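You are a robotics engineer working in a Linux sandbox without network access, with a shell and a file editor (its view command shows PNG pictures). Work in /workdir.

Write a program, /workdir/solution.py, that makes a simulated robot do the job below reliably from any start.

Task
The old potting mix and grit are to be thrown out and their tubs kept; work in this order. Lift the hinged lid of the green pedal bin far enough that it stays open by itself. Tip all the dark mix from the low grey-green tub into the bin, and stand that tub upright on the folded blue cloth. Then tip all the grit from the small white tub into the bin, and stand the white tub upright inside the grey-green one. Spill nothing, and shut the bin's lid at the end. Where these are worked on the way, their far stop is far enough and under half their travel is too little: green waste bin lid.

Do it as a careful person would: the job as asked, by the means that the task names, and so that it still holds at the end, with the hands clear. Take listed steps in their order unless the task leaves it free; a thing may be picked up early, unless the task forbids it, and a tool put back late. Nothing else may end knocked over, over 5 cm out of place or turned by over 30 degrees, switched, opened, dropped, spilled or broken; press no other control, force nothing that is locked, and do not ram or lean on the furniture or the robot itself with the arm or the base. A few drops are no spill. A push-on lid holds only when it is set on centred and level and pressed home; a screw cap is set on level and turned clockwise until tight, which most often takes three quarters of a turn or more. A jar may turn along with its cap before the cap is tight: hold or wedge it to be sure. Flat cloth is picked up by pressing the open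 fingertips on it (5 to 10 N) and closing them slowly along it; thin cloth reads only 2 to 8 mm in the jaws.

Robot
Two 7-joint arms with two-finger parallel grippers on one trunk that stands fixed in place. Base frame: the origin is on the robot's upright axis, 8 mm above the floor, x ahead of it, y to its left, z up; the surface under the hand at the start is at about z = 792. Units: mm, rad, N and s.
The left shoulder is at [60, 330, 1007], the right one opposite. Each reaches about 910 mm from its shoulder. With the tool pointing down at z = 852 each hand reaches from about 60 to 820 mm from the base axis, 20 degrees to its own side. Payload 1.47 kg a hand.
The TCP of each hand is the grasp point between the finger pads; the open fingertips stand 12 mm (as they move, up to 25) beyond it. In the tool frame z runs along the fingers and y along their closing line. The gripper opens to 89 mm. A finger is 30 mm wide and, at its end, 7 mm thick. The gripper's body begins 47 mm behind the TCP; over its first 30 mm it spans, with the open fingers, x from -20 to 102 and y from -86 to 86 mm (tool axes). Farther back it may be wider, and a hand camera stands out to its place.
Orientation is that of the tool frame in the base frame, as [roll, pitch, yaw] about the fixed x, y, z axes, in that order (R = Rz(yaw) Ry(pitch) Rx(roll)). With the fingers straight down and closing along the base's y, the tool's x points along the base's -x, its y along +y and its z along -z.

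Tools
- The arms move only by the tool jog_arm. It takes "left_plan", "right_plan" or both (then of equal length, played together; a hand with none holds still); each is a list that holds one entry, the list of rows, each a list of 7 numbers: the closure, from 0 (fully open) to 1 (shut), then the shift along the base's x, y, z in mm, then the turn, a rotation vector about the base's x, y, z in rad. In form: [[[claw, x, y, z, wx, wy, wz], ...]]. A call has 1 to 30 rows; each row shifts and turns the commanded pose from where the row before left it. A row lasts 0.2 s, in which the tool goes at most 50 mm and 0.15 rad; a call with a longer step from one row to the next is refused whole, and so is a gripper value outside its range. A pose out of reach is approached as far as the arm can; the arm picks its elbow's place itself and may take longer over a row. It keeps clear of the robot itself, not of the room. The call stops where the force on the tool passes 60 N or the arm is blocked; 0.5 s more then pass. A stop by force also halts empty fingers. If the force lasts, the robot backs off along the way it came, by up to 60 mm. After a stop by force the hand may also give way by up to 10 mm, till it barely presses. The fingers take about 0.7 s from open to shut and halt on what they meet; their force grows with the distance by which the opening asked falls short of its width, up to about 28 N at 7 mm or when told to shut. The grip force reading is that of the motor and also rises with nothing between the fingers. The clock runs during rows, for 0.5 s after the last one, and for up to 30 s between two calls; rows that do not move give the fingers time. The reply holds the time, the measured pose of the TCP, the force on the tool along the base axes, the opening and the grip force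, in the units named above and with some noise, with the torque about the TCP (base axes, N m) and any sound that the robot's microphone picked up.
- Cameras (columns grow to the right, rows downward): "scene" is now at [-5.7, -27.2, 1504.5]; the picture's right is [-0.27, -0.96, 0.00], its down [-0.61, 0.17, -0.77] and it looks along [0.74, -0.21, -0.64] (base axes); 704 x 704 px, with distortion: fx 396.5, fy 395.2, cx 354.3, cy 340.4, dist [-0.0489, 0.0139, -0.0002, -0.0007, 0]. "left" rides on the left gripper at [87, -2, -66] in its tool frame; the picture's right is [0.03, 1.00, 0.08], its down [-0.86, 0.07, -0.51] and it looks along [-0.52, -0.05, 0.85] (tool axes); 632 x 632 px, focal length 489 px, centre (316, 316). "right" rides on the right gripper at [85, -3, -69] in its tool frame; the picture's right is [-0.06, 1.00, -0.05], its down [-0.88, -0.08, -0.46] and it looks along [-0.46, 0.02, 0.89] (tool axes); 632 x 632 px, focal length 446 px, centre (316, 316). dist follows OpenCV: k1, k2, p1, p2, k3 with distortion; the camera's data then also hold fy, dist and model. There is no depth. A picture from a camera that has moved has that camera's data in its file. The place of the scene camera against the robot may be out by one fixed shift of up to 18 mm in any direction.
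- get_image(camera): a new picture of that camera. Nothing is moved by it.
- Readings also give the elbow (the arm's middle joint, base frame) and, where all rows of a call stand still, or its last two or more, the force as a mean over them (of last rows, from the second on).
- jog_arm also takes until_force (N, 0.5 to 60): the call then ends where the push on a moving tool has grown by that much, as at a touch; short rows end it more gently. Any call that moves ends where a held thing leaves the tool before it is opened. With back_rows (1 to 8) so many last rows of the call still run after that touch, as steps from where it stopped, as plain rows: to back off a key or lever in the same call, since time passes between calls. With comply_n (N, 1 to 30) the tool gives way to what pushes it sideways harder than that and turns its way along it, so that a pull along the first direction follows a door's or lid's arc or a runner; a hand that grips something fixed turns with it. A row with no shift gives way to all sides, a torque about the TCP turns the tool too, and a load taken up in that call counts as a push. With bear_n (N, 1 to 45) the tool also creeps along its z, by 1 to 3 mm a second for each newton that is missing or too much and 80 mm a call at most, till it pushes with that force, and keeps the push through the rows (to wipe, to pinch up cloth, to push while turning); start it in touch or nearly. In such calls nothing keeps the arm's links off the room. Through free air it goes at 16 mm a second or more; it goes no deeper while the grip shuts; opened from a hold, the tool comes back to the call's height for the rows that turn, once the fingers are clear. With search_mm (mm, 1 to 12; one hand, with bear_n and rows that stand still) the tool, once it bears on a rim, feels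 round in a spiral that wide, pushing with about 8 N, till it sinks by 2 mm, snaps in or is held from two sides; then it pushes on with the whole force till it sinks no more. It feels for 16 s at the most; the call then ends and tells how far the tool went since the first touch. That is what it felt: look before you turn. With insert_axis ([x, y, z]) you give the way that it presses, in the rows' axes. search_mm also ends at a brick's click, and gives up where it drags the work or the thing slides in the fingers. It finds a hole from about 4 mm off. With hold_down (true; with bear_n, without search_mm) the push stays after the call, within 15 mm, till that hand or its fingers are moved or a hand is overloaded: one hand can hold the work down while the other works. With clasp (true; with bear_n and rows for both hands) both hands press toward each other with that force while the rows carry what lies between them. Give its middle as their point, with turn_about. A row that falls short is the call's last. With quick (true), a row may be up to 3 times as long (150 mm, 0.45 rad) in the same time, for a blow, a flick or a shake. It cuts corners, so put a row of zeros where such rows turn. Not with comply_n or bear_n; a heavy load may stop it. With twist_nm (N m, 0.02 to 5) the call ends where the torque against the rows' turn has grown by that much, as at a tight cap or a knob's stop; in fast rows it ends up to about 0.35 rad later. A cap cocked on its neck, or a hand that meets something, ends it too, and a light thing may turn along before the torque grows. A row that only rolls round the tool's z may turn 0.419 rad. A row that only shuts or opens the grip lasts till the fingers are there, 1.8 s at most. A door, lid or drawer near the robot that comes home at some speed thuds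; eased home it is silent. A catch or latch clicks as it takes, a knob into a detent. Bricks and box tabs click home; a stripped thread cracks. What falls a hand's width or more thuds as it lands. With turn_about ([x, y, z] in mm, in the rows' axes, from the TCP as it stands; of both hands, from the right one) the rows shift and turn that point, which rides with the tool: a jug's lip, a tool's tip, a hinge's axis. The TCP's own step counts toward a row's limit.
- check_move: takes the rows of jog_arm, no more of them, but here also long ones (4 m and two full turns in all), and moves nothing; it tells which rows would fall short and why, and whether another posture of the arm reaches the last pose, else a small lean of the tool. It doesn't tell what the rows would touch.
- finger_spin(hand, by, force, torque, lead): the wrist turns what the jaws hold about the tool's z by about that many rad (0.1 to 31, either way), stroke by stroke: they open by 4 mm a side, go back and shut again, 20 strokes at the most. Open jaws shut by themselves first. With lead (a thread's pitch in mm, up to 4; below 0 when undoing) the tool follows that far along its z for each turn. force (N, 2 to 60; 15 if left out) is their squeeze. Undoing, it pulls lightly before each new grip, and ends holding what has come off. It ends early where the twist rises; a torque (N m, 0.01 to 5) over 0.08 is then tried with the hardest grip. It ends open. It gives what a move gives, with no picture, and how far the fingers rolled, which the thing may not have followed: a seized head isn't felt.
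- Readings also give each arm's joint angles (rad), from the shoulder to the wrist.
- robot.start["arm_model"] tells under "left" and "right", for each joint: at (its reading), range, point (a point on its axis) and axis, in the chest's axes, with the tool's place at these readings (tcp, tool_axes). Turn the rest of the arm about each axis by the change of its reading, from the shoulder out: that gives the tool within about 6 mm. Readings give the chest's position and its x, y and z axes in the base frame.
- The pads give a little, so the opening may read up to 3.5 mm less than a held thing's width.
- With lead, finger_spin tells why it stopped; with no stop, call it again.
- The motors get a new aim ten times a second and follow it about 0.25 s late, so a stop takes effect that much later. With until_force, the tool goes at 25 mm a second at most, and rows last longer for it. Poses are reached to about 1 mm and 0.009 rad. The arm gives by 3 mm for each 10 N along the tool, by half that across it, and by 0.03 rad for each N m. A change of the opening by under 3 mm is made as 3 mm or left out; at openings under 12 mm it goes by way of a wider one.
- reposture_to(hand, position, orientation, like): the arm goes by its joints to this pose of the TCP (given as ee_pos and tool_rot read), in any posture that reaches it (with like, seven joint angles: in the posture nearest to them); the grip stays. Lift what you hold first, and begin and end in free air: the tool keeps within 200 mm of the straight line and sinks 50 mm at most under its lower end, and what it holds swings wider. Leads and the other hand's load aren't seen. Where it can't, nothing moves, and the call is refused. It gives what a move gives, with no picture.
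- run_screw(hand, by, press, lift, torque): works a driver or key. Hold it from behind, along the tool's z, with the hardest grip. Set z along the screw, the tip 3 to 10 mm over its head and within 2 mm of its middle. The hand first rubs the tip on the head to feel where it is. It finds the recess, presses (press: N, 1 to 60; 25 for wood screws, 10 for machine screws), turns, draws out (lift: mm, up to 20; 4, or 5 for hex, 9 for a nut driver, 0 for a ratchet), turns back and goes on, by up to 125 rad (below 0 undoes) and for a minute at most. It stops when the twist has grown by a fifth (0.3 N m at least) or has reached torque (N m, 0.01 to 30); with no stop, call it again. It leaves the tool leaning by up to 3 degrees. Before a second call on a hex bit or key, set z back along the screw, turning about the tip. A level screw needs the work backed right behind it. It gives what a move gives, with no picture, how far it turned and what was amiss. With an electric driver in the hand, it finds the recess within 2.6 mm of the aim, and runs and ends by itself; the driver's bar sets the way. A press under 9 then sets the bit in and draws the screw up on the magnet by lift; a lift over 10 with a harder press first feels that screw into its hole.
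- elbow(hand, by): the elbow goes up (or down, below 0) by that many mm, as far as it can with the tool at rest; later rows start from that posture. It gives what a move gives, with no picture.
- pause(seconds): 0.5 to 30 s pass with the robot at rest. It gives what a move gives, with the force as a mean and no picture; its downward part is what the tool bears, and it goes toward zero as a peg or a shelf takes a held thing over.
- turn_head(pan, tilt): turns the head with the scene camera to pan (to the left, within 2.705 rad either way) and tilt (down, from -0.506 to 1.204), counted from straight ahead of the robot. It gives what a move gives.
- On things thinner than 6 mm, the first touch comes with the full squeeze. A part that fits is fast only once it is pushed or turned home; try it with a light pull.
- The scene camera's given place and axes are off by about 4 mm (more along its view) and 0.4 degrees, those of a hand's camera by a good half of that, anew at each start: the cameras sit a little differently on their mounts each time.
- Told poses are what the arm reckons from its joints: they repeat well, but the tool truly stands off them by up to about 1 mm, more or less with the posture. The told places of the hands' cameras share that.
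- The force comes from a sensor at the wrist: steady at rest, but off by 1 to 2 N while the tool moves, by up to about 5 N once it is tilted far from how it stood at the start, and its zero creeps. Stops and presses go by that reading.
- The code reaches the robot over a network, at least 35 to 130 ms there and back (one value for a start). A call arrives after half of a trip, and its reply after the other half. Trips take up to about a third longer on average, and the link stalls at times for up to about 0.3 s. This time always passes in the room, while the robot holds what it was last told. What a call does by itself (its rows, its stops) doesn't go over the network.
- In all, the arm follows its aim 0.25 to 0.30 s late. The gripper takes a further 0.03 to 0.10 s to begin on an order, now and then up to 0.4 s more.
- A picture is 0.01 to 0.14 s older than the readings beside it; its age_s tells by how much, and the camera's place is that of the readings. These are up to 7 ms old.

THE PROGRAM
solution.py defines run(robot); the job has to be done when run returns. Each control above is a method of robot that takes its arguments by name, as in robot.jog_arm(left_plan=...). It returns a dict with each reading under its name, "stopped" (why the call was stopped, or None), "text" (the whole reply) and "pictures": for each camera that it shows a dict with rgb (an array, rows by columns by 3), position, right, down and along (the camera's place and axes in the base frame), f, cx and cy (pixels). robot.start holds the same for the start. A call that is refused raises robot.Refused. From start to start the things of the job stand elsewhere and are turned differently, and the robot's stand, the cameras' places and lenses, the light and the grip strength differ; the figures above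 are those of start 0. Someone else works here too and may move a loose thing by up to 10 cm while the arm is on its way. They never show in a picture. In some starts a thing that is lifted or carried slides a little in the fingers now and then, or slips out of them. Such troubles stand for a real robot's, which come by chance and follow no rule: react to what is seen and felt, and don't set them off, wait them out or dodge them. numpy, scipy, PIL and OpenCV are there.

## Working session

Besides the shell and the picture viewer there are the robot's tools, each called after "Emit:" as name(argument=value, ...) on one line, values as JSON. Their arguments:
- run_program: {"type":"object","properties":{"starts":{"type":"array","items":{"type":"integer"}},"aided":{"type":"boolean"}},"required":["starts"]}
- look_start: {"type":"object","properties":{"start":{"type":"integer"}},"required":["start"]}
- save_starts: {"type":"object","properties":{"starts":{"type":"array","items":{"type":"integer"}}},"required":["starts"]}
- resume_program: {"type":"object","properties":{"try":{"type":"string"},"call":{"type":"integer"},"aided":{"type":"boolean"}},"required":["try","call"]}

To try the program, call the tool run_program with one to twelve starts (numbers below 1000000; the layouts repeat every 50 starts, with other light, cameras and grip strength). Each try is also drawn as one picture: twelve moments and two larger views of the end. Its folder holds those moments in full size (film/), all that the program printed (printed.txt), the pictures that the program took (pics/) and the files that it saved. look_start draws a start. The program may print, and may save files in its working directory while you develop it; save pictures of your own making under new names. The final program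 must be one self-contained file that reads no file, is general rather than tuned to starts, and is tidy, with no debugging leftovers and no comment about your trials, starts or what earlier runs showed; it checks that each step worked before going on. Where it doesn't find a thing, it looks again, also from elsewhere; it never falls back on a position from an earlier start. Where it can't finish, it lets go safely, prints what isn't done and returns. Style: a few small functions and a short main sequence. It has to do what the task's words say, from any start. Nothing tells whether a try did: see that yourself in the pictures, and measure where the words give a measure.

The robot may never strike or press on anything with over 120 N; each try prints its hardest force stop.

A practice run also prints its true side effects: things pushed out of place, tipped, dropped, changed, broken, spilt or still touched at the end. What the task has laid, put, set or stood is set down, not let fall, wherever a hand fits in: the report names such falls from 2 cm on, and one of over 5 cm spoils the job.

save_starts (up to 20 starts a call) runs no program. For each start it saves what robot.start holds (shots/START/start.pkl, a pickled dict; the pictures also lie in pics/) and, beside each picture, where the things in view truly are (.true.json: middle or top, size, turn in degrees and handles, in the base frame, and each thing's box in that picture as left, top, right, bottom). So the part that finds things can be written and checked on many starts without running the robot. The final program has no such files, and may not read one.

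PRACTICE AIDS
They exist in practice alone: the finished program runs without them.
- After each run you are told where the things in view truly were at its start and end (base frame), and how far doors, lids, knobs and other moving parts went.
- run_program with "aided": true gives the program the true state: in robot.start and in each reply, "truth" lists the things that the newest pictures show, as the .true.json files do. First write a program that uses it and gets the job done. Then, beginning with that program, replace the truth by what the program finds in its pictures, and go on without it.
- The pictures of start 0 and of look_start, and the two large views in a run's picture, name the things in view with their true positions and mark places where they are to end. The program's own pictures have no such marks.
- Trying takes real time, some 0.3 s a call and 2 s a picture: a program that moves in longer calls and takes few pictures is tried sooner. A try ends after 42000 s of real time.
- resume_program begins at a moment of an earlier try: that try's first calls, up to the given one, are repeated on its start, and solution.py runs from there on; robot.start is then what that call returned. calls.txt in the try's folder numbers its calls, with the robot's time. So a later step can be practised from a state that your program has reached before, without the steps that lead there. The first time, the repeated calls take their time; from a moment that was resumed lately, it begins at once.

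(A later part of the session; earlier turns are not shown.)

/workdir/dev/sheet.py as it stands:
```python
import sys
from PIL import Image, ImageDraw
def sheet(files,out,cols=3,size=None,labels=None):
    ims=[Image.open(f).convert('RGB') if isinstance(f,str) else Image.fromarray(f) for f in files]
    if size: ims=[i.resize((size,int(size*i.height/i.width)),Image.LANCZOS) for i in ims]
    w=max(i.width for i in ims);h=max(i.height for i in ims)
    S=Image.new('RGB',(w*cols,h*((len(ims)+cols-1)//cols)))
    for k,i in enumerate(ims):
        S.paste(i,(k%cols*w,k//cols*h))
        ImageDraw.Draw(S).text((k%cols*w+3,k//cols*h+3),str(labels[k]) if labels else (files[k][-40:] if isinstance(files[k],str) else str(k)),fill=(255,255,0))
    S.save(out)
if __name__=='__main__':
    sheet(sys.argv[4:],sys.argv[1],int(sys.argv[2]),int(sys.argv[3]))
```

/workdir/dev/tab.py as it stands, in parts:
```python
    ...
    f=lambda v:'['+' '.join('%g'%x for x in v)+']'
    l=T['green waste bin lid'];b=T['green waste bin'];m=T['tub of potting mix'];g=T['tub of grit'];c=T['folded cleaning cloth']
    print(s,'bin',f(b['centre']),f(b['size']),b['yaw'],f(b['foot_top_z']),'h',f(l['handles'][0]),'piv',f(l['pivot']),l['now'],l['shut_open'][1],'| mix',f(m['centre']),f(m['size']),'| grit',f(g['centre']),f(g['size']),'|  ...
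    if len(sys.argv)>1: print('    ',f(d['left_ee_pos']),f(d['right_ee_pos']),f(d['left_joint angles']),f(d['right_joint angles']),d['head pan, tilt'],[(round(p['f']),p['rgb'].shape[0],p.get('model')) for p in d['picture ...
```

View /tmp/a.png

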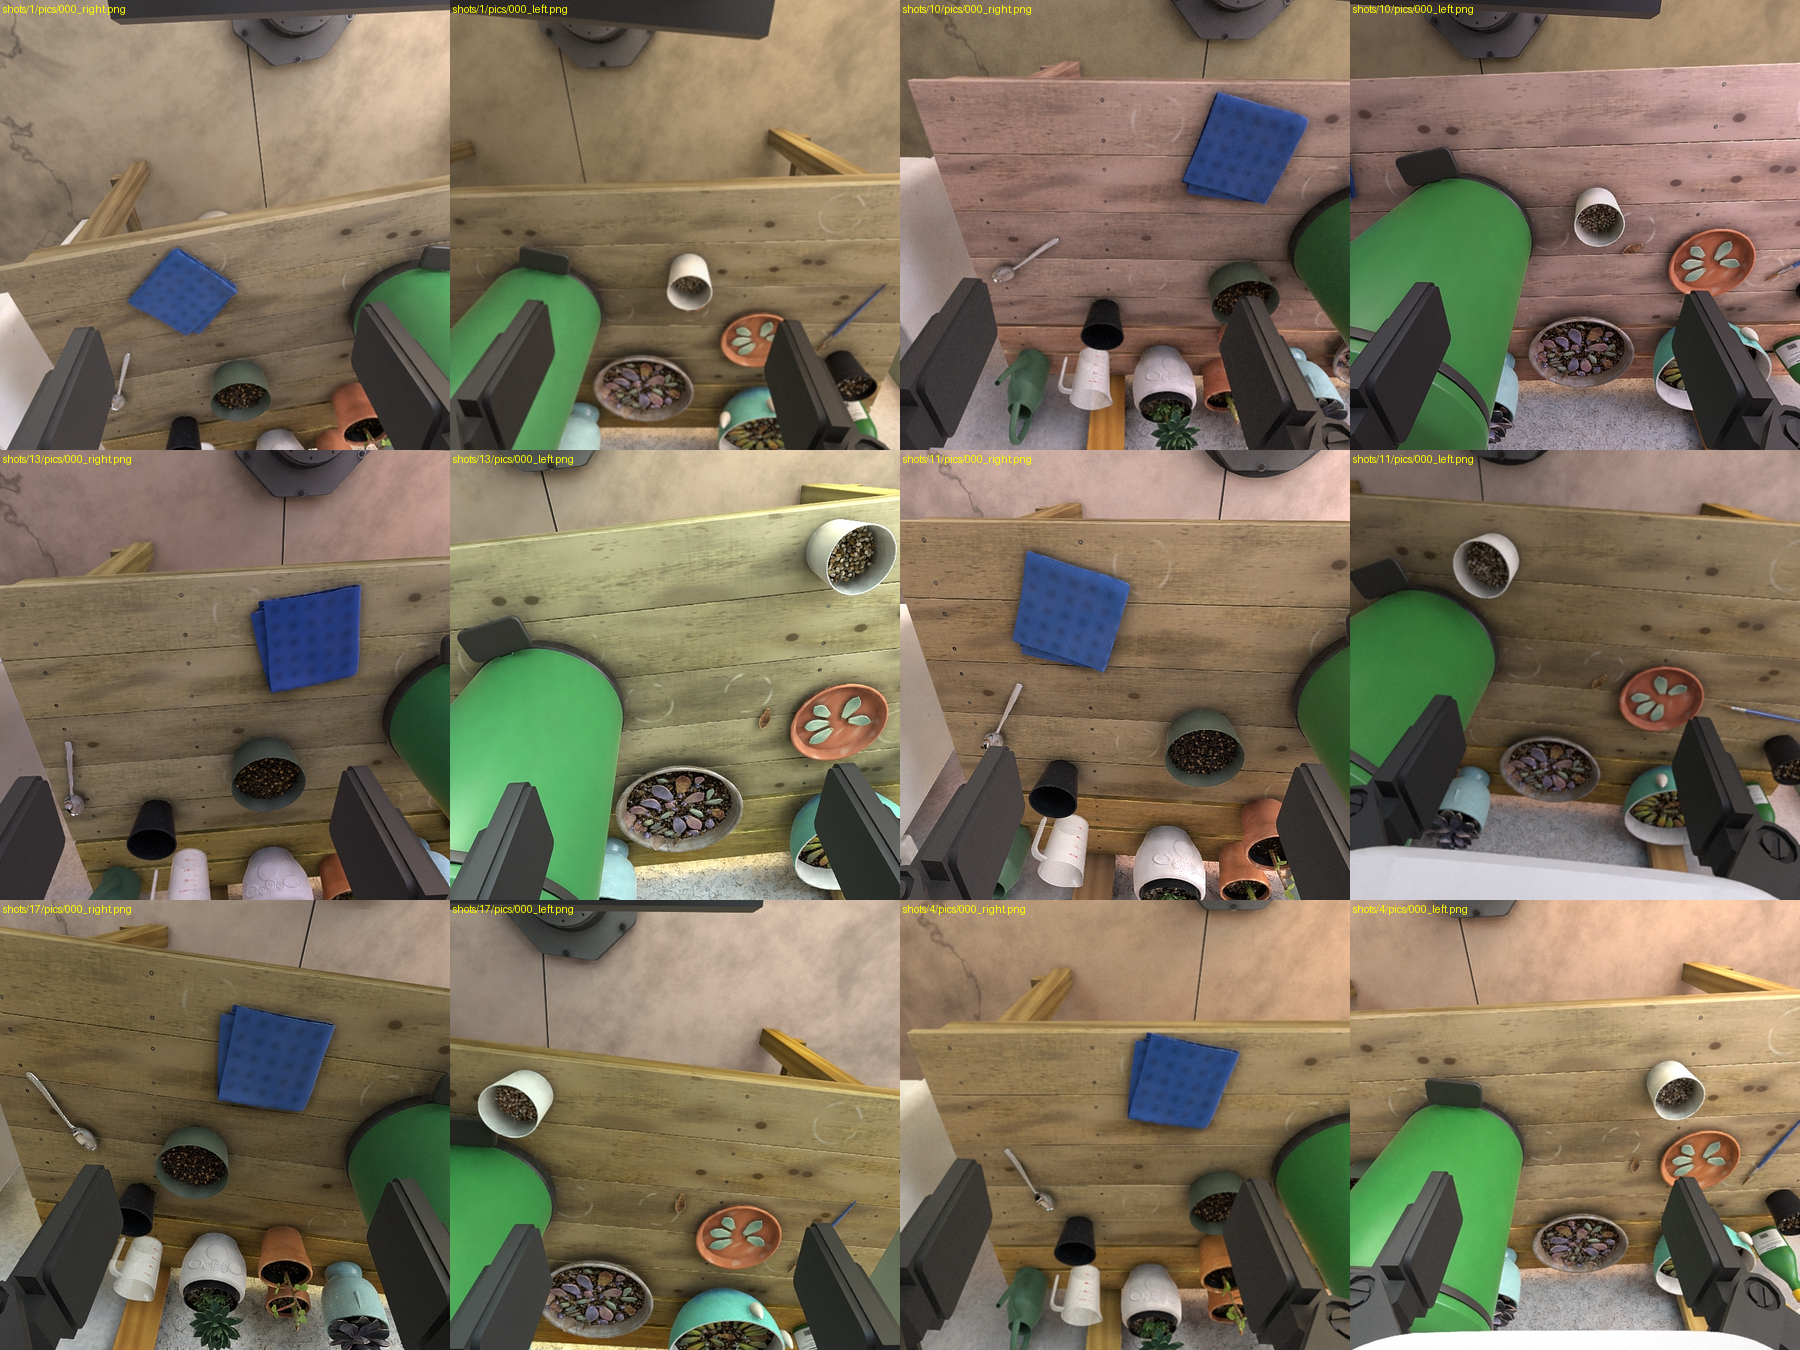

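```bash
cd /workdir && cat > dev/lib0.py <<'E'
import time, pickle
import numpy as np, cv2
from scipy.spatial.transform import Rotation as Rot
from scipy.optimize import least_squares
np.set_printoptions(precision=2, suppress=True, linewidth=200)
UP=np.array([0,0,1.0])
def unit(v): v=np.asarray(v,float); return v/np.linalg.norm(v)
def rv(v): return Rot.from_rotvec(v).as_matrix()
def heading(a): return np.array([np.cos(a),np.sin(a),0])
def tool(az,lean,roll=0.0):
    """fingers lean from straight down toward azimuth az, camera on top"""
    z=heading(az)*np.sin(lean)-UP*np.cos(lean); x=heading(az)*np.cos(lean)+UP*np.sin(lean)
    return np.column_stack([x,np.cross(z,x),z])@rv([0,0,roll])
class Kin:
    def __init__(s,start,side):
        m=start['arm_model'][side]; C=np.array(start['chest axes']).T; c=np.array(start['chest position'])
        s.at=np.array(m['at']); s.lo,s.hi=np.array(m['range']).T
        s.pt=np.array(m['point'])@C.T+c; s.ax=np.array([unit(a) for a in m['axis']])@C.T
        s.tcp=C@m['tcp']+c; s.R0=Rot.from_matrix(C@np.array(m['tool_axes']).T).as_matrix()
    def fk(s,q):
        R=np.eye(3);t=np.zeros(3);P=[];A=[]
        Rs=Rot.from_rotvec(s.ax*(np.asarray(q)-s.at)[:,None]).as_matrix()
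        for i in range(7):
            P.append(R@s.pt[i]+t);A.append(R@s.ax[i])
            t=t+R@(s.pt[i]-Rs[i]@s.pt[i]);R=R@Rs[i]
        return R@s.tcp+t,R@s.R0,np.array(P),np.array(A)
    def ik(s,p,R,q,rest=None,it=60,gain=0.3):
        q=np.array(q,float)
        for k in range(it):
            pp,RR,P,A=s.fk(q)
            e=np.r_[(p-pp)/300,Rot.from_matrix(R@RR.T).as_rotvec()]
            J=np.vstack([np.cross(A,pp-P).T/300,A.T])
            Ji=J.T@np.linalg.inv(J@J.T+1e-3*np.eye(6))
            d=Ji@e
            if rest is not None and k<it-8: d+=gain*(np.eye(7)-Ji@J)@(rest-q)
            n=np.abs(d).max()
            q=np.clip(q+d*min(1,0.3/max(n,1e-9)),s.lo,s.hi)
            if n<1e-4: break
        pp,RR,_,_=s.fk(q)
        return q,np.linalg.norm(p-pp)+300*Rot.from_matrix(R@RR.T).magnitude()
class Arm:
    def __init__(s,robot,side):
        s.robot=robot;s.side=side;s.r=robot.start;s.kin=Kin(robot.start,side) if 'arm_model' in robot.start else None
        s.claw=float(np.clip(1-s.width/89,0,1))
        if s.r[side+'_grasp_force']>5: s.claw=1.0
    p=property(lambda s:np.array(s.r[s.side+'_ee_pos']))
    R=property(lambda s:Rot.from_euler('xyz',s.r[s.side+'_tool_rot']).as_matrix())
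    q=property(lambda s:np.array(s.r[s.side+'_joint angles']))
    width=property(lambda s:s.r[s.side+'_width'])
    F=property(lambda s:np.array(s.r[s.side+'_force']))
    def show(s,tag=''):
        extra=[l for l in s.r['text'].split('\n') if not l.startswith(('left_','right_','chest','head','time_s'))]
        print(tag,s.side,'t%.1f'%s.r['time_s'],s.p,'q',s.q,'F',s.F,'T',np.array(s.r[s.side+'_ft_torque']),'w',s.width,s.r[s.side+'_grasp_force'],s.r['stopped'] or '',extra or '')
    def path(s,poses,claw=None,step=35,turn=0.14,**kw):
        if claw is not None: s.claw=claw
        rows=[];p,R=s.p,s.R
        for p2,R2 in poses:
            d=p2-p;w=Rot.from_matrix(R2@R.T).as_rotvec()
            n=max(1,int(np.ceil(max(np.linalg.norm(d)/step,np.linalg.norm(w)/turn))))
            rows+=[[s.claw,*(d/n),*(w/n)]]*n;p,R=p2,R2
        for i in range(0,len(rows),30):
            s.r=s.robot.jog_arm(**{s.side+'_plan':[[[float(x) for x in r] for r in rows[i:i+30]]]},**kw)
            if s.r['stopped']: break
        return s.r['stopped']
    def go(s,p,R=None,**kw): return s.path([(np.array(p,float),s.R if R is None else R)],**kw)
    def grip(s,claw):
        s.claw=claw;s.r=s.robot.jog_arm(**{s.side+'_plan':[[[claw,0,0,0,0,0,0]]]})
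    def repost(s,p,R,rest=(0,-0.3,0,1.2,0,0.8,0)):
        rest=np.array(rest,float)
        q,e=s.kin.ik(np.array(p,float),R,rest,rest)
        print('ik',q,e)
        s.r=s.robot.reposture_to(hand=s.side,position=[float(x) for x in p],orientation=Rot.from_matrix(R).as_euler('xyz').tolist(),like=q.tolist())
SHOTS=[]
def shot(robot,cam,tag=''):
    r=robot.get_image(camera=cam);pic=dict(r['pictures'][cam])
    pic['tag']=tag;pic['cam']=cam;pic['read']={k:v for k,v in r.items() if k!='pictures'}
    SHOTS.append(pic);pickle.dump(pic,open('shot%02d.pkl'%len(SHOTS),'wb'))
    return r
def truth(r): return {t['name']:t for t in r['truth']} if isinstance(r['truth'],list) else {t['name']:t for t in r['truth']['things']}
D=np.radians
E
cat > dev/e1.py <<'E'
def run(robot):
    T=truth(robot.start);L=Arm(robot,'left');R=Arm(robot,'right')
    lid=T['green waste bin lid'];h=np.array(lid['handles'][0]);piv=np.array(lid['pivot'])
    mix=np.array(T['tub of potting mix']['centre'])+UP*31;grit=np.array(T['tub of grit']['centre'])+UP*38
    t=time.time()
    R.repost([400,-330,1150],tool(0,D(30)));R.show();print(time.time()-t)
    L.repost([380,330,1150],tool(0,D(30)));L.show();print(time.time()-t)
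    shot(robot,'scene');print(time.time()-t)
    R.go(mix+[-40,0,110],tool(0,D(35)));R.show();print(time.time()-t, list(R.r['pictures']),R.r.keys())
    shot(robot,'right')
    R.go(mix+[-110,0,60],tool(0,D(75)));R.show()
    shot(robot,'right')
    L.go(grit+[-30,0,90],tool(0,D(35)));L.show()
    shot(robot,'left')
    L.go([380,200,1143],tool(D(-50),D(60)));L.show()
    L.go(h+[-40,90,-30],tool(D(-60),D(100)));L.show()
    shot(robot,'left')
    L.grip(1.0);L.show()
    shot(robot,'left')
    shot(robot,'scene');print(time.time()-t)
    print(robot.check_move(right_plan=[[[0,600,0,0,0,0,0]]]))
    print(robot.check_move(right_plan=[[[0,60,0,0,0,0,0]]]))
E
cat dev/lib0.py dev/e1.py > solution.py; python3 -c "
from solution import *
d=pickle.load(open('shots/0/start.pkl','rb'))
for s in ('left','right'):
    k=Kin(d,s);print(k.fk(np.zeros(7)))
    r=np.array((0,-0.3,0,1.2,0,0.8,0));print(k.ik(np.array([400,330 if s=='left' else -330,1150]),tool(0,D(30)),r,r))
"
```

```text
(array([ -41.03,  329.89, 1889.22]), array([[-1.,  0.,  0.],
       [-0., -1., -0.],
       [ 0., -0.,  1.]]), array([[  59.9 ,  330.  , 1006.9 ],
       [  59.9 ,  330.  , 1006.9 ],
       [  59.9 ,  329.99, 1299.84],
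       [ 112.44,  329.99, 1299.94],
       [  35.05,  329.95, 1642.4 ],
       [  35.05,  329.95, 1642.4 ],
       [ -41.02,  329.96, 1739.42]]), array([[ 0.,  0., -1.],
       [ 0.,  1.,  0.],
       [-0.,  0., -1.],
       [ 0.,  1.,  0.],
       [-0.,  0., -1.],
       [ 0.,  1.,  0.],
       [-0.,  0., -1.]]))
(array([-0.  , -0.86, -0.  ,  2.4 ,  0.  ,  1.08, -0.  ]), np.float64(0.27199265960951313))
(array([ -41.  , -329.95, 1889.28]), array([[-1.,  0.,  0.],
       [-0., -1.,  0.],
       [ 0.,  0.,  1.]]), array([[  59.9 , -330.  , 1006.9 ],
       [  59.9 , -330.  , 1006.9 ],
       [  59.95, -330.01, 1299.95],
       [ 112.47, -330.  , 1299.88],
       [  34.99, -329.97, 1642.39],
       [  34.99, -329.97, 1642.39],
       [ -40.98, -329.97, 1739.48]]), array([[ 0.,  0.,  1.],
       [-0.,  1.,  0.],
       [ 0.,  0.,  1.],
       [-0.,  1., -0.],
       [ 0., -0.,  1.],
       [-0.,  1., -0.],
       [ 0.,  0.,  1.]]))
(array([-0.  , -0.86, -0.  ,  2.4 , -0.  ,  1.08, -0.  ]), np.float64(0.2721108530415509))
```

Emit:
run_program(starts=[0], aided=true)

```text
start 0: the program ran to its end; ended at 20 s after 17 calls; force stops 0; side effects: none; picture: runs/003_start0/film.png
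truly, at the start (base frame, mm): green waste bin lid middle [562.0, -27.0, 1155.0], turned to -0.0 degrees (shut 0.0, open 94.0); tub of potting mix middle [581.0, -433.0, 823.0], turned 144.0 degrees; green waste bin middle [563.0, -27.0, 964.0], turned -85.0 degrees; folded cleaning cloth middle [309.0, -513.0, 801.0]; tub of grit middle [452.0, 229.0, 829.0], turned -49.0 degrees; soil tub top [581.0, -433.0, 796.0], turned 144.0 degrees
truly, at the end (base frame, mm): green waste bin lid middle [562.0, -27.0, 1155.0], turned to -0.0 degrees (shut 0.0, open 94.0); tub of potting mix middle [581.0, -433.0, 823.0], turned 144.0 degrees; green waste bin middle [563.0, -27.0, 964.0], turned -85.0 degrees; folded cleaning cloth middle [309.0, -513.0, 801.0]; tub of grit middle [452.0, 229.0, 829.0], turned -49.0 degrees; soil tub top [581.0, -433.0, 796.0], turned 144.0 degrees; nursery pot middle [694.0, -583.0, 831.0], turned -101.0 degrees; green waste bin pedal middle [413.0, -41.0, 831.0], turned to -0.0 degrees (shut 0.0, open 6.0); potting spoon middle [573.0, -711.0, 801.0], turned -35.0 degrees; jade cutting middle [805.0, -267.0, 889.0], turned -151.0 degrees; clay pot with the jade middle [805.0, -267.0, 839.0], turned -151.0 degrees; green succulent middle [901.0, -436.0, 910.0], turned -155.0 degrees; white planter middle [895.0, -439.0, 855.0], turned -155.0 degrees
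truly, parts that move: green waste bin lid turns from 0 (shut) to 94 (open) degrees: -0 at the start, -0 to -0 on the way, -0 at the end; green waste bin pedal turns from 0 (shut) to 6 (open) degrees: -0 at the start, -0 to -0 on the way, -0 at the end
n succulent', 'centre': [901.0, -436.0, 910.0], 'size': [132.0, 119.0, 220.0], 'yaw': -155.0, 'tilt': 0, 'foot_top_z': [800.0, 1019.0]}, {'name': 'white planter', 'centre': [895.0, -439.0, 855.0], 'size': [154.0, 154.0, 126.0], 'yaw': -155.0, 'tilt': 0, 'foot_top_z': [792.0, 918.0]}], 'pictures': {}}
{'stopped': None, 'text': 'every row is in reach', 'every row is in reach': '', 'truth': [{'name': 'green waste bin lid', 'centre': [562.0, -27.0, 1155.0], 'handles': [[426.0, -40.0, 1143.0]], 'moves': 'turns', 'axis': [-0.09, 1.0, 0.0], 'pivot': [687.0, -16.0, 1141.0], 'now': -0.0, 'shut_open': [0.0, 94.0]}, {'name': 'tub of potting mix', 'centre': [581.0, -433.0, 823.0], 'size': [136.0, 133.0, 62.0], 'yaw': 144.0, 'tilt': 0, 'foot_top_z': [792.0, 854.0]}, {'name': 'green waste bin', 'centre': [563.0, -27.0, 964.0], 'size': [250.0, 250.0, 345.0], 'yaw': -85.0, 'tilt': 0, 'foot_top_z': [792.0, 1137.0]}, {'name': 'folded cleaning cloth', 'centre': [309.0, -513.0, 801.0], 'corners': [[413.0, -554.0, 805.0], [362.0, -415.0, 805.0], [205.0, -472.0, 804.0], [256.0, -611.0, 805.0]], 'top_z': 811.0}, {'name': 'tub of grit', 'centre': [452.0, 229.0, 829.0], 'size': [84.0, 82.0, 75.0], 'yaw': -49.0, 'tilt': 0, 'foot_top_z': [792.0, 867.0]}, {'name': 'soil tub', 'top': [581.0, -433.0, 796.0], 'size': [88.0, 88.0], 'yaw': 144.0}, {'name': 'nursery pot', 'centre': [694.0, -583.0, 831.0], 'size': [92.0, 92.0, 79.0], 'yaw': -101.0, 'tilt': 0, 'foot_top_z': [792.0, 871.0]}, {'name': 'green waste bin pedal', 'centre': [413.0, -41.0, 831.0],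 'handles': [[410.0, -41.0, 836.0]], 'moves': 'turns', 'axis': [0.09, -1.0, 0.0], 'pivot': [657.0, -19.0, 828.0], 'now': -0.0, 'shut_open': [0.0, 6.0]}, {'name': 'potting spoon', 'centre': [573.0, -711.0, 801.0], 'size': [181.0, 37.0, 18.0], 'yaw': -35.0, 'tilt': 0, 'foot_top_z': [792.0, 810.0], 'handles': [[553.0, -696.0, 801.0]]}, {'name': 'jade cutting', 'centre': [805.0, -267.0, 889.0], 'size': [103.0, 103.0, 182.0], 'yaw': -151.0, 'tilt': 0, 'foot_top_z': [798.0, 980.0]}, {'name': 'clay pot with the jade', 'centre': [805.0, -267.0, 839.0], 'size': [117.0, 117.0, 95.0], 'yaw': -151.0, 'tilt': 0, 'foot_top_z': [792.0, 886.0]}, {'name': 'green succulent', 'centre': [901.0, -436.0, 910.0], 'size': [132.0, 119.0, 220.0], 'yaw': -155.0, 'tilt': 0, 'foot_top_z': [800.0, 1019.0]}, {'name': 'white planter', 'centre': [895.0, -439.0, 855.0], 'size': [154.0, 154.0, 126.0], 'yaw': -155.0, 'tilt': 0, 'foot_top_z': [792.0, 918.0]}], 'pictures': {}}
```

```bash
cd /workdir && ls -R runs/003_start0 | head -80; cut -c1-700 runs/003_start0/printed.txt; cut -c1-200 runs/003_start0/calls.txt
```

```text
runs/003_start0:
calls.txt
film
film.png
pics
printed.txt
shot01.pkl
shot02.pkl
shot03.pkl
shot04.pkl
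shot05.pkl
shot06.pkl
shot07.pkl
solution.py

runs/003_start0/film:
00_0s.png
01_7s.png
02_7s.png
03_7s.png
04_7s.png
05_14s.png
06_14s.png
07_20s.png
08_20s.png
09_20s.png
10_20s.png
11_20s.png

runs/003_start0/pics:
000_left.json
000_left.png
000_right.json
000_right.png
000_scene.json
000_scene.png
004_scene.json
004_scene.png
006_right.json
006_right.png
008_right.json
008_right.png
011_left.json
011_left.png
014_left.json
014_left.png
017_left.json
017_left.png
018_scene.json
018_scene.png
ik [-0.   -0.86 -0.    2.4  -0.    1.08 -0.  ] 0.2721108530415509
 right t3.7 [ 399.5 -330.1 1150.2] q [ 0.   -0.87 -0.    2.4   0.    1.08  0.  ] F [-0.1  0.1 -0.6] T [-0.03 -0.03 -0.02] w 88.8 0.1  
2.316739797592163
ik [-0.   -0.94 -0.    2.43  0.    1.12 -0.  ] 0.2855433269292913
 left t7.2 [ 379.9  330.2 1150. ] q [-0.   -0.94  0.    2.43  0.    1.12  0.  ] F [1.  0.8 0. ] T [-0.1   0.12 -0.05] w 88.8 0.0  
4.439759254455566
5.901112794876099
 right t9.6 [ 541.9 -433.9  963.9] q [ 0.18 -0.23 -0.41  2.53  0.21  0.24 -0.44] F [-0.1  0.1 -0.4] T [-0.03 -0.04 -0.01] w 88.8 0.1  ["right joints allow a turn about the tool's z of: [3.84, -3.665]"]
7.314376354217529 [] dict_keys(['stopped', 'text', 'time_s', 'left_ee_pos', 'left_tool_rot', 'left_force', 'left_ft_torque', 'left_width', 'left_grasp_force', 'left_joint angles', 'left_elbow', 'right_ee_pos', 'right_tool_rot', 'right_force', 'right_ft_torque', 'right_width', 'right_grasp_force', 'right_joint angles', 'right_elbow', "right joints allow a turn about the tool's z of", 'chest position', 'chest axes', 'head pan, tilt', 'truth', 'pictures'])
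 right t11.7 [ 470.4 -432.3  913.5] q [ 1.36 -1.   -1.92  3.   -0.26 -1.12 -1.01] F [-0.9  0.5 -2.1] T [-0.05 -0.31 -0.06] w 88.8 0.1  ["right joints allow a turn about the tool's z of: [5.236, -2.793]"]
 left t13.9 [422.3 228.3 957.1] q [ 0.02 -0.7   0.36  2.9   0.07  0.34  0.31] F [ 1.2  1.  -0.4] T [-0.11  0.12 -0.06] w 88.8 0.1  ["left joints allow a turn about the tool's z of: [4.189, -3.491]"]
 left t16.1 [ 380.2  200.4 1142.9] q [ 0.7  -1.2  -0.44  2.79  0.13  0.57 -0.64] F [ 1.4  1.9 -1. ] T [-0.22  0.04 -0.26] w 88.8 0.0  ["left joints allow a turn about the tool's z of: [3.316, -4.363]"]
 left t18.0 [ 386.3   49.6 1112.2] q [ 1.97 -1.32 -1.35  2.98 -0.16 -0.85 -1.13] F [ 1.7  1.8 -3.2] T [-0.33 -0.25 -0.32] w 88.8 0.1  ["left joints allow a turn about the tool's z of: [3.491, -5.061]"]
 left t19.6 [ 386.3   49.9 1112.5] q [ 1.97 -1.32 -1.34  2.98 -0.16 -0.85 -1.13] F [ 1.9  2.4 -3. ] T [-0.31 -0.25 -0.38] w 0.0 23.1  ["left joints allow a turn about the tool's z of: [3.491, -5.061]"]
18.789802074432373
{'stopped': None, 'text': 'right hand would fall short: row 1 (row 1: the arm is stretched; short by 118.0 mm and 0.0 rad; no clear posture reaches the last pose from here)', 'right hand would fall short': 'row 1 (row 1: the arm is stretched; short by 118.0 mm and 0.0 rad; no clear posture reaches the last pose from here)', 'truth': [{'name': 'green waste bin lid', 'centre': [562.0, -27.0, 1155.0], 'handles': [[426.0, -40.0, 1143.0]], 'moves': 'turns', 'axis': [-0.09, 1.0, 0.0], 'pivot': [687.0, -16.0, 1141.0], 'now': -0.0, 'shut_open': [0.0, 94.0]}, {'name': 'tub of potting mix', 'centre': [581.0, -433.0, 823.0], 'size': [136.0, 133.0, 62.0], 'yaw': 144.0, 'tilt': 0, 'foot_top_z': [792.0, 8
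{'stopped': None, 'text': 'every row is in reach', 'every row is in reach': '', 'truth': [{'name': 'green waste bin lid', 'centre': [562.0, -27.0, 1155.0], 'handles': [[426.0, -40.0, 1143.0]], 'moves': 'turns', 'axis': [-0.09, 1.0, 0.0], 'pivot': [687.0, -16.0, 1141.0], 'now': -0.0, 'shut_open': [0.0, 94.0]}, {'name': 'tub of potting mix', 'centre': [581.0, -433.0, 823.0], 'size': [136.0, 133.0, 62.0], 'yaw': 144.0, 'tilt': 0, 'foot_top_z': [792.0, 854.0]}, {'name': 'green waste bin', 'centre': [563.0, -27.0, 964.0], 'size': [250.0, 250.0, 345.0], 'yaw': -85.0, 'tilt': 0, 'foot_top_z': [792.0, 1137.0]}, {'name': 'folded cleaning cloth', 'centre': [309.0, -513.0, 801.0], 'corners': [[413.0, -
1 3.7 s reposture_to
2 7.2 s reposture_to
3 7.3 s get_image
4 9.6 s jog_arm
5 9.7 s get_image
6 11.7 s jog_arm
7 11.8 s get_image
8 13.9 s jog_arm
9 14.1 s get_image
10 16.1 s jog_arm
11 18.0 s jog_arm
12 18.1 s get_image
13 19.6 s jog_arm
14 19.7 s get_image
15 19.8 s get_image
16 20.0 s check_move
17 20.1 s check_move
```

View /workdir/runs/003_start0/film.png

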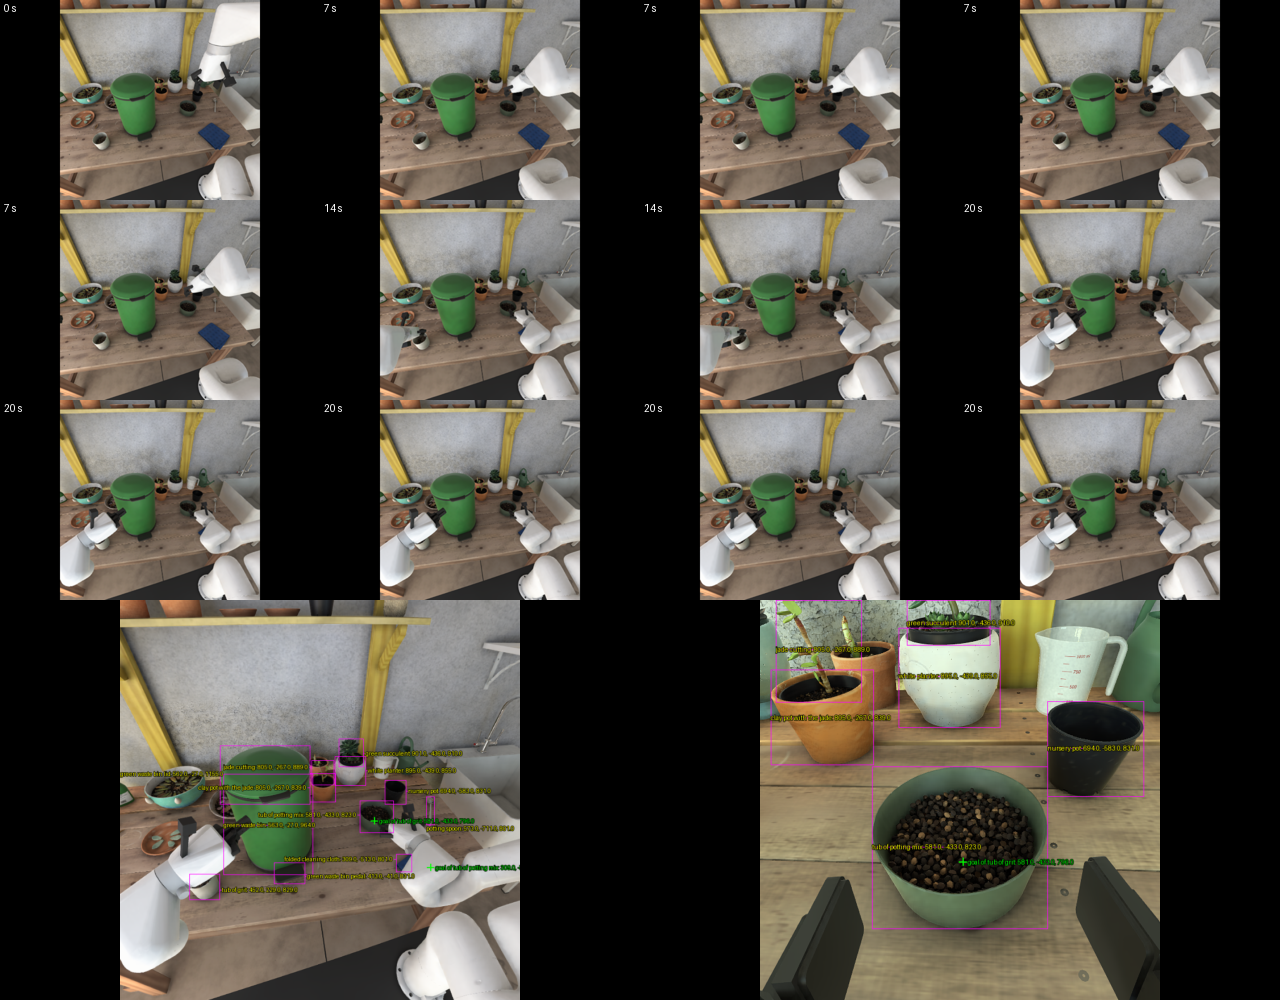

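```bash
cd /workdir && python3 dev/sheet.py /tmp/a.png 3 632 runs/003_start0/pics/{006_right,008_right,011_left,014_left,017_left,018_scene}.png
```

```text
(no output)
```

View /tmp/a.png

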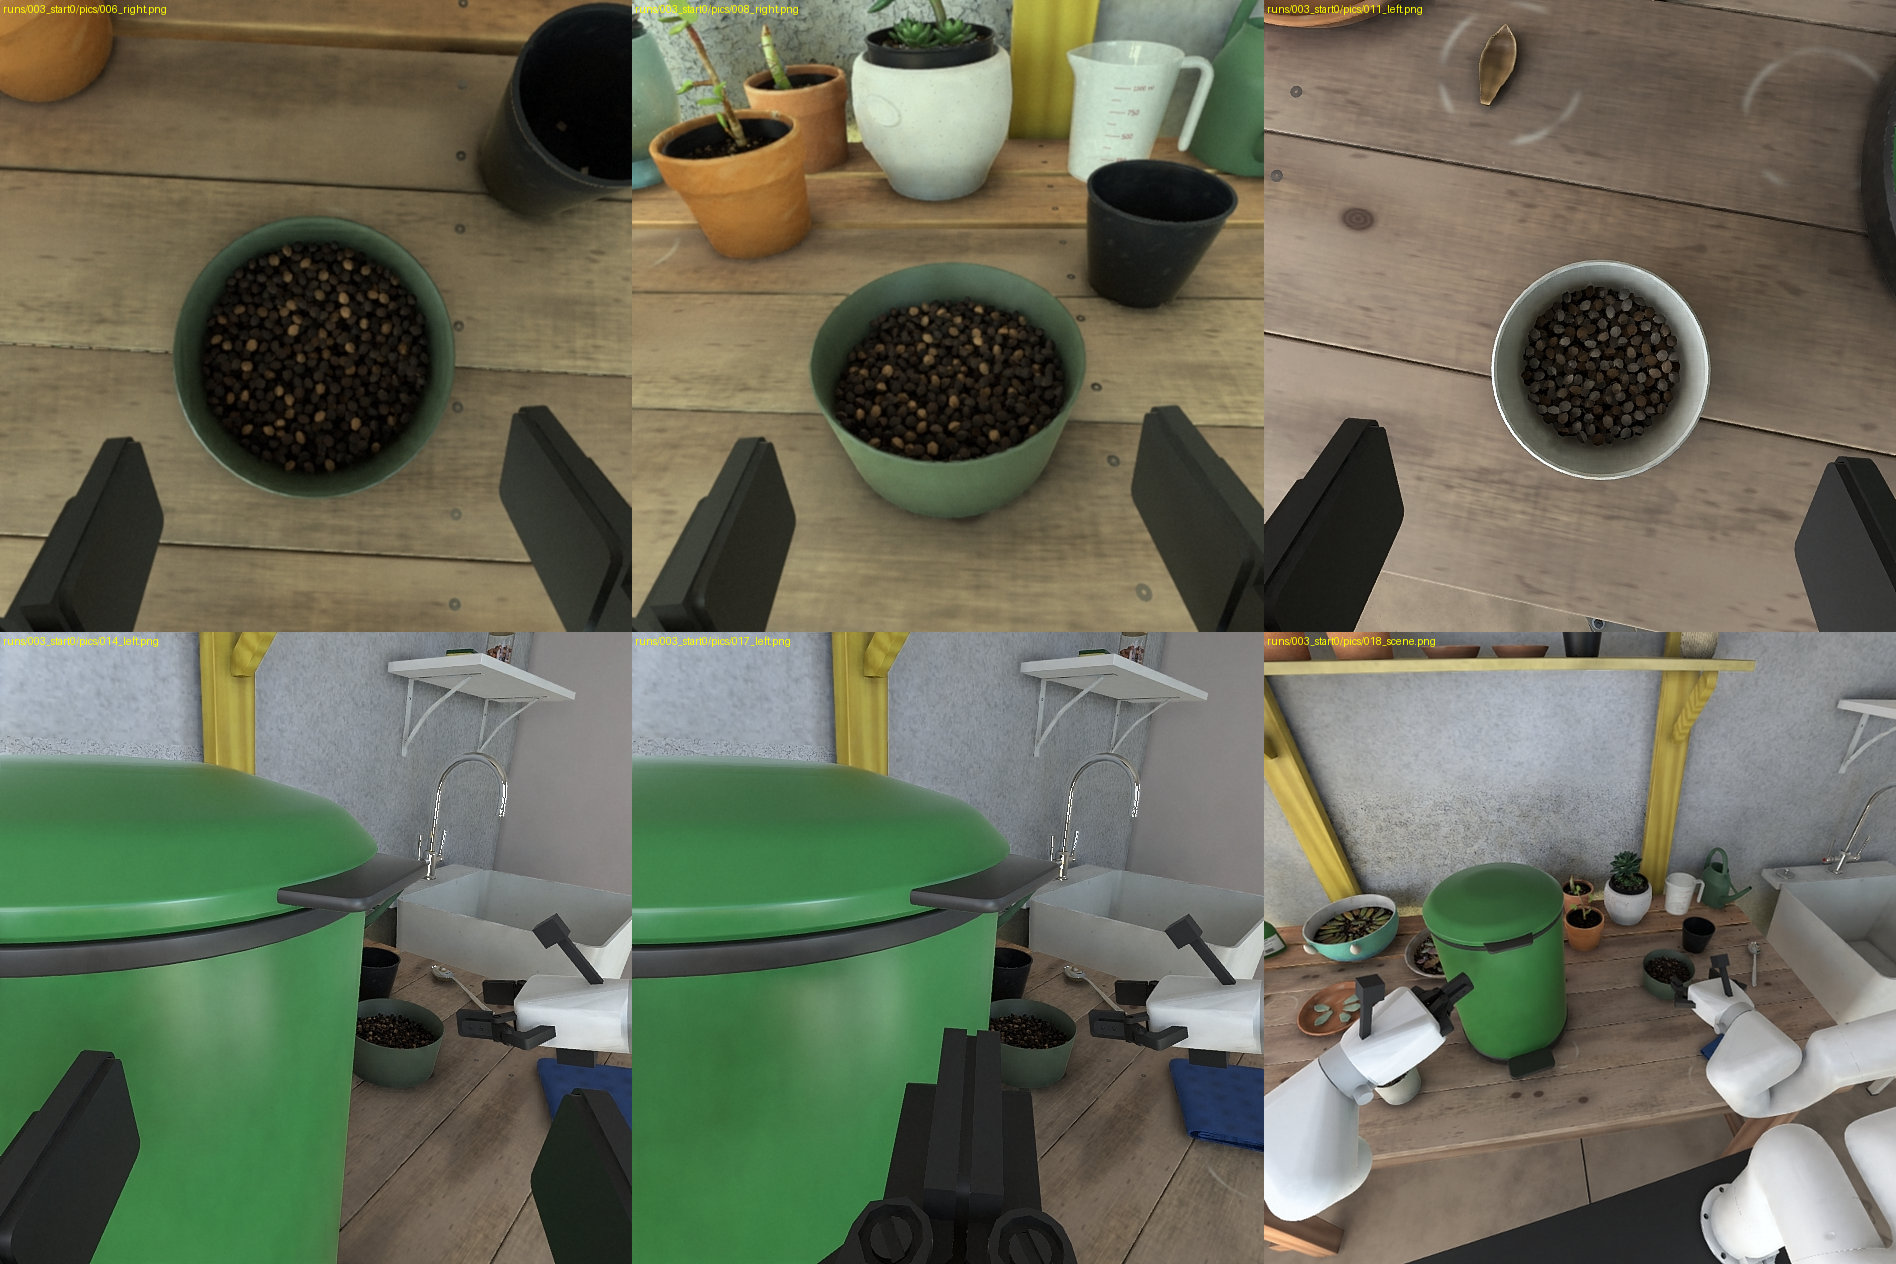

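```bash
cd /workdir && sed -i "s/l.startswith(('left_','right_','chest'/l.startswith(('left_','right_','left joints','right joints','chest'/" dev/lib0.py && cat > dev/e2.py <<'E'
def run(robot):
    T=truth(robot.start);L=Arm(robot,'left');R=Arm(robot,'right')
    lid=T['green waste bin lid'];h=np.array(lid['handles'][0]);piv=np.array(lid['pivot'])
    f=unit((h-piv)*[1,1,0]);S=np.array([60,330,1007.])
    def pose(th,r=256,gap=0):
        u=f*np.cos(th)+UP*np.sin(th);n=-f*np.sin(th)+UP*np.cos(th)
        c=piv+r*u-gap*n;d=c-S
        Rm=tool(np.arctan2(d[1],d[0]),D(95)+th*0.25)
        loc=Rm.T@n
        return c-Rm@[15*np.clip(loc[0]*5,-1,1),0,23],Rm
    ang=lambda:truth(L.r)['green waste bin lid']['now']
    p,Rm=pose(0,gap=15)
    R.repost([450,-380,1220],tool(D(65),D(105)));R.show()
    L.repost([380,330,1150],tool(0,D(60)));L.show()
    L.go(p-60*Rm[:,2],Rm,claw=1.0);L.show()
    L.go(p,Rm,step=15);L.show()
    shot(robot,'left');shot(robot,'right')
    last=0
    for a in (2,10,25,40,55,65,75,82,88,92):
        L.path([pose(D(x)) for x in np.linspace(last,a,6)[1:]],step=15);L.show('%d %s'%(a,ang()))
        L.r=robot.pause(seconds=0.5);L.show('   rest %s'%ang())
        if a>=10:
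            L.path([pose(D(a-4))]);L.r=robot.pause(seconds=1);L.show('   back %s'%ang())
        if a in (40,75):shot(robot,'right')
        last=a-4 if a>=10 else a
    L.go(L.p-100*L.R[:,2]);L.show('%s'%ang())
    shot(robot,'left');shot(robot,'right');L.go([400,330,1300]);shot(robot,'scene')
E
cat dev/lib0.py dev/e2.py > solution.py
```

```text
(no output)
```

Emit:
run_program(starts=[0], aided=true)

```text
start 0: the program crashed; ended at 0 s after 1 calls; force stops 0; side effects: none; picture: runs/004_start0/film.png
truly, at the start (base frame, mm): green waste bin lid middle [562.0, -27.0, 1155.0], turned to -0.0 degrees (shut 0.0, open 94.0); tub of potting mix middle [581.0, -433.0, 823.0], turned 144.0 degrees; green waste bin middle [563.0, -27.0, 964.0], turned -85.0 degrees; folded cleaning cloth middle [309.0, -513.0, 801.0]; tub of grit middle [452.0, 229.0, 829.0], turned -49.0 degrees; soil tub top [581.0, -433.0, 796.0], turned 144.0 degrees
truly, at the end (base frame, mm): green waste bin lid middle [562.0, -27.0, 1155.0], turned to -0.0 degrees (shut 0.0, open 94.0); tub of potting mix middle [581.0, -433.0, 823.0], turned 144.0 degrees; green waste bin middle [563.0, -27.0, 964.0], turned -85.0 degrees; folded cleaning cloth middle [309.0, -513.0, 801.0]; tub of grit middle [452.0, 229.0, 829.0], turned -49.0 degrees; soil tub top [581.0, -433.0, 796.0], turned 144.0 degrees
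truly, parts that move: green waste bin lid turns from 0 (shut) to 94 (open) degrees: -0 at the start, -0 to -0 on the way, -0 at the end
ik [ 1.1  -1.7  -1.14  2.42  0.2   0.7  -1.28] 0.494179020944782
Traceback (most recent call last):
  File "solution.py", line 93, in run
    R.repost([450,-380,1220],tool(D(65),D(105)));R.show()
    ~~~~~~~~^^^^^^^^^^^^^^^^^^^^^^^^^^^^^^^^^^^^
  File "solution.py", line 72, in repost
    s.r=s.robot.reposture_to(hand=s.side,position=[float(x) for x in p],orientation=Rot.from_matrix(R).as_euler('xyz').tolist(),like=q.tolist())
        ~~~~~~~~~~~~~~~~~~~~^^^^^^^^^^^^^^^^^^^^^^^^^^^^^^^^^^^^^^^^^^^^^^^^^^^^^^^^^^^^^^^^^^^^^^^^^^^^^^^^^^^^^^^^^^^^^^^^^^^^^^^^^^^^^^^^^^^^
Refused: it found no way there; nothing moved
```

```bash
cd /workdir && sed -i 's/R.repost(\[450,-380,1220\],tool(D(65),D(105)));R.show()/R.repost([400,-330,1200],tool(0,D(30)));R.go([520,-300,1260],tool(D(65),D(105)));R.show()/;s/L.repost(\[380,330,1150\],tool(0,D(60)))/L.repost([380,330,1200],tool(0,D(30)))/' dev/e2.py; cat dev/lib0.py dev/e2.py > solution.py
```

```text
(no output)
```

Emit:
run_program(starts=[0], aided=true)

```text
start 0: the program ran to its end; ended at 76 s after 52 calls; force stops 0; side effects: none; picture: runs/005_start0/film.png
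truly, at the start (base frame, mm): green waste bin lid middle [562.0, -27.0, 1155.0], turned to -0.0 degrees (shut 0.0, open 94.0); tub of potting mix middle [581.0, -433.0, 823.0], turned 144.0 degrees; green waste bin middle [563.0, -27.0, 964.0], turned -85.0 degrees; folded cleaning cloth middle [309.0, -513.0, 801.0]; tub of grit middle [452.0, 229.0, 829.0], turned -49.0 degrees; soil tub top [581.0, -433.0, 796.0], turned 144.0 degrees
truly, at the end (base frame, mm): green waste bin lid middle [710.0, -14.0, 1265.0], turned to 94.0 degrees (shut 0.0, open 94.0); tub of potting mix middle [581.0, -433.0, 823.0], turned 144.0 degrees; green waste bin middle [563.0, -27.0, 964.0], turned -85.0 degrees; folded cleaning cloth middle [309.0, -513.0, 801.0]; tub of grit middle [452.0, 229.0, 829.0], turned -49.0 degrees; soil tub top [581.0, -433.0, 796.0], turned 144.0 degrees
truly, parts that move: green waste bin lid turns from 0 (shut) to 94 (open) degrees: -0 at the start, -0 to 94 on the way, 94 at the end; green waste bin pedal turns from 0 (shut) to 6 (open) degrees: -0 at the start, -0 to -0 on the way, -0 at the end
 [-0.16 -0.49 -0.43] w 0.0 22.7  
   back 52.1 left t42.5 [ 513.2  -20.4 1318.9] q [ 0.77 -0.06 -0.11  2.23  0.01 -0.92 -0.01] F [ 1.7  2.3 -3.9] T [-0.16 -0.47 -0.44] w 0.0 22.5  
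65 66.6 left t44.2 [ 565.3  -15.5 1355. ] q [ 0.73  0.07 -0.13  2.01  0.01 -0.88  0.01] F [ 2.   2.5 -3.3] T [-0.1  -0.49 -0.44] w 0.0 23.0  
   rest 66.5 left t45.3 [ 564.9  -15.6 1354.8] q [ 0.73  0.07 -0.13  2.01  0.01 -0.89  0.01] F [ 2.1  2.6 -3.5] T [-0.12 -0.51 -0.43] w 0.0 22.6  
   back 62.5 left t48.6 [ 551.2  -17.6 1343.1] q [ 0.74  0.04 -0.13  2.08 -0.01 -0.9   0.01] F [ 1.8  2.7 -3.6] T [-0.15 -0.53 -0.43] w 0.0 22.4  
75 76.9 left t51.0 [ 600.1  -10.8 1383.1] q [ 0.7   0.17 -0.15  1.84  0.01 -0.85  0.02] F [ 2.5  2.6 -3.7] T [-0.09 -0.56 -0.43] w 0.0 22.9  
   rest 76.9 left t52.2 [ 600.2  -10.6 1383.5] q [ 0.7   0.16 -0.15  1.84  0.01 -0.84  0.02] F [ 2.4  2.6 -3.6] T [-0.08 -0.55 -0.43] w 0.0 23.0  
   back 76.9 left t55.4 [ 587.4  -12.3 1373.7] q [ 0.7   0.13 -0.14  1.9   0.   -0.86  0.02] F [ 2.4  2.6 -3.5] T [-0.09 -0.53 -0.44] w 0.0 23.1  
82 82.6 left t57.2 [ 627.7   -5.7 1397.9] q [ 0.73  0.25 -0.25  1.7  -0.02 -0.82  0.09] F [ 2.2  2.3 -3.6] T [-0.09 -0.54 -0.38] w 0.0 23.2  
   rest 82.6 left t58.4 [ 627.6   -5.5 1398. ] q [ 0.73  0.25 -0.25  1.7  -0.02 -0.82  0.09] F [ 2.4  2.7 -3.8] T [-0.07 -0.57 -0.44] w 0.0 23.0  
   back 82.6 left t60.9 [ 612.3   -7.1 1391.6] q [ 0.74  0.2  -0.24  1.78 -0.02 -0.84  0.07] F [ 2.4  2.6 -3.5] T [-0.07 -0.54 -0.43] w 0.0 22.7  
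88 88.8 left t62.7 [ 654.7   -3.  1399.9] q [ 0.69  0.35 -0.25  1.58 -0.02 -0.82  0.11] F [ 2.5  2.6 -3.7] T [-0.05 -0.58 -0.42] w 0.0 23.1  
   rest 88.8 left t63.8 [ 654.4   -3.2 1399.9] q [ 0.69  0.35 -0.25  1.58 -0.02 -0.82  0.11] F [ 2.3  2.6 -3.6] T [-0.04 -0.57 -0.42] w 0.0 22.6  
   back 88.8 left t66.4 [ 637.1   -4.7 1398.8] q [ 0.71  0.29 -0.24  1.66 -0.02 -0.83  0.09] F [ 2.6  2.7 -3.5] T [-0.04 -0.56 -0.45] w 0.0 22.4  
92 93.7 left t68.2 [ 672.    -1.7 1399.4] q [ 0.67  0.41 -0.25  1.5  -0.   -0.82  0.12] F [ 2.4  2.7 -3.9] T [-0.05 -0.6  -0.42] w 0.0 22.6  
   rest 94.0 left t69.4 [ 671.8   -1.8 1399.3] q [ 0.67  0.41 -0.25  1.5  -0.   -0.82  0.12] F [ 2.5  2.5 -3.8] T [-0.05 -0.6  -0.4 ] w 0.0 22.7  
   back 94.0 left t72.0 [ 654.7   -3.8 1399.8] q [ 0.69  0.36 -0.24  1.57 -0.01 -0.83  0.11] F [ 2.3  2.5 -3.7] T [-0.05 -0.56 -0.4 ] w 0.0 22.4  
94.0 left t73.3 [ 576.1   37.9 1353.7] q [ 0.73  0.09 -0.23  2.05  0.   -1.05  0.02] F [ 2.4  2.5 -3.7] T [-0.05 -0.58 -0.41] w 0.0 22.6
```

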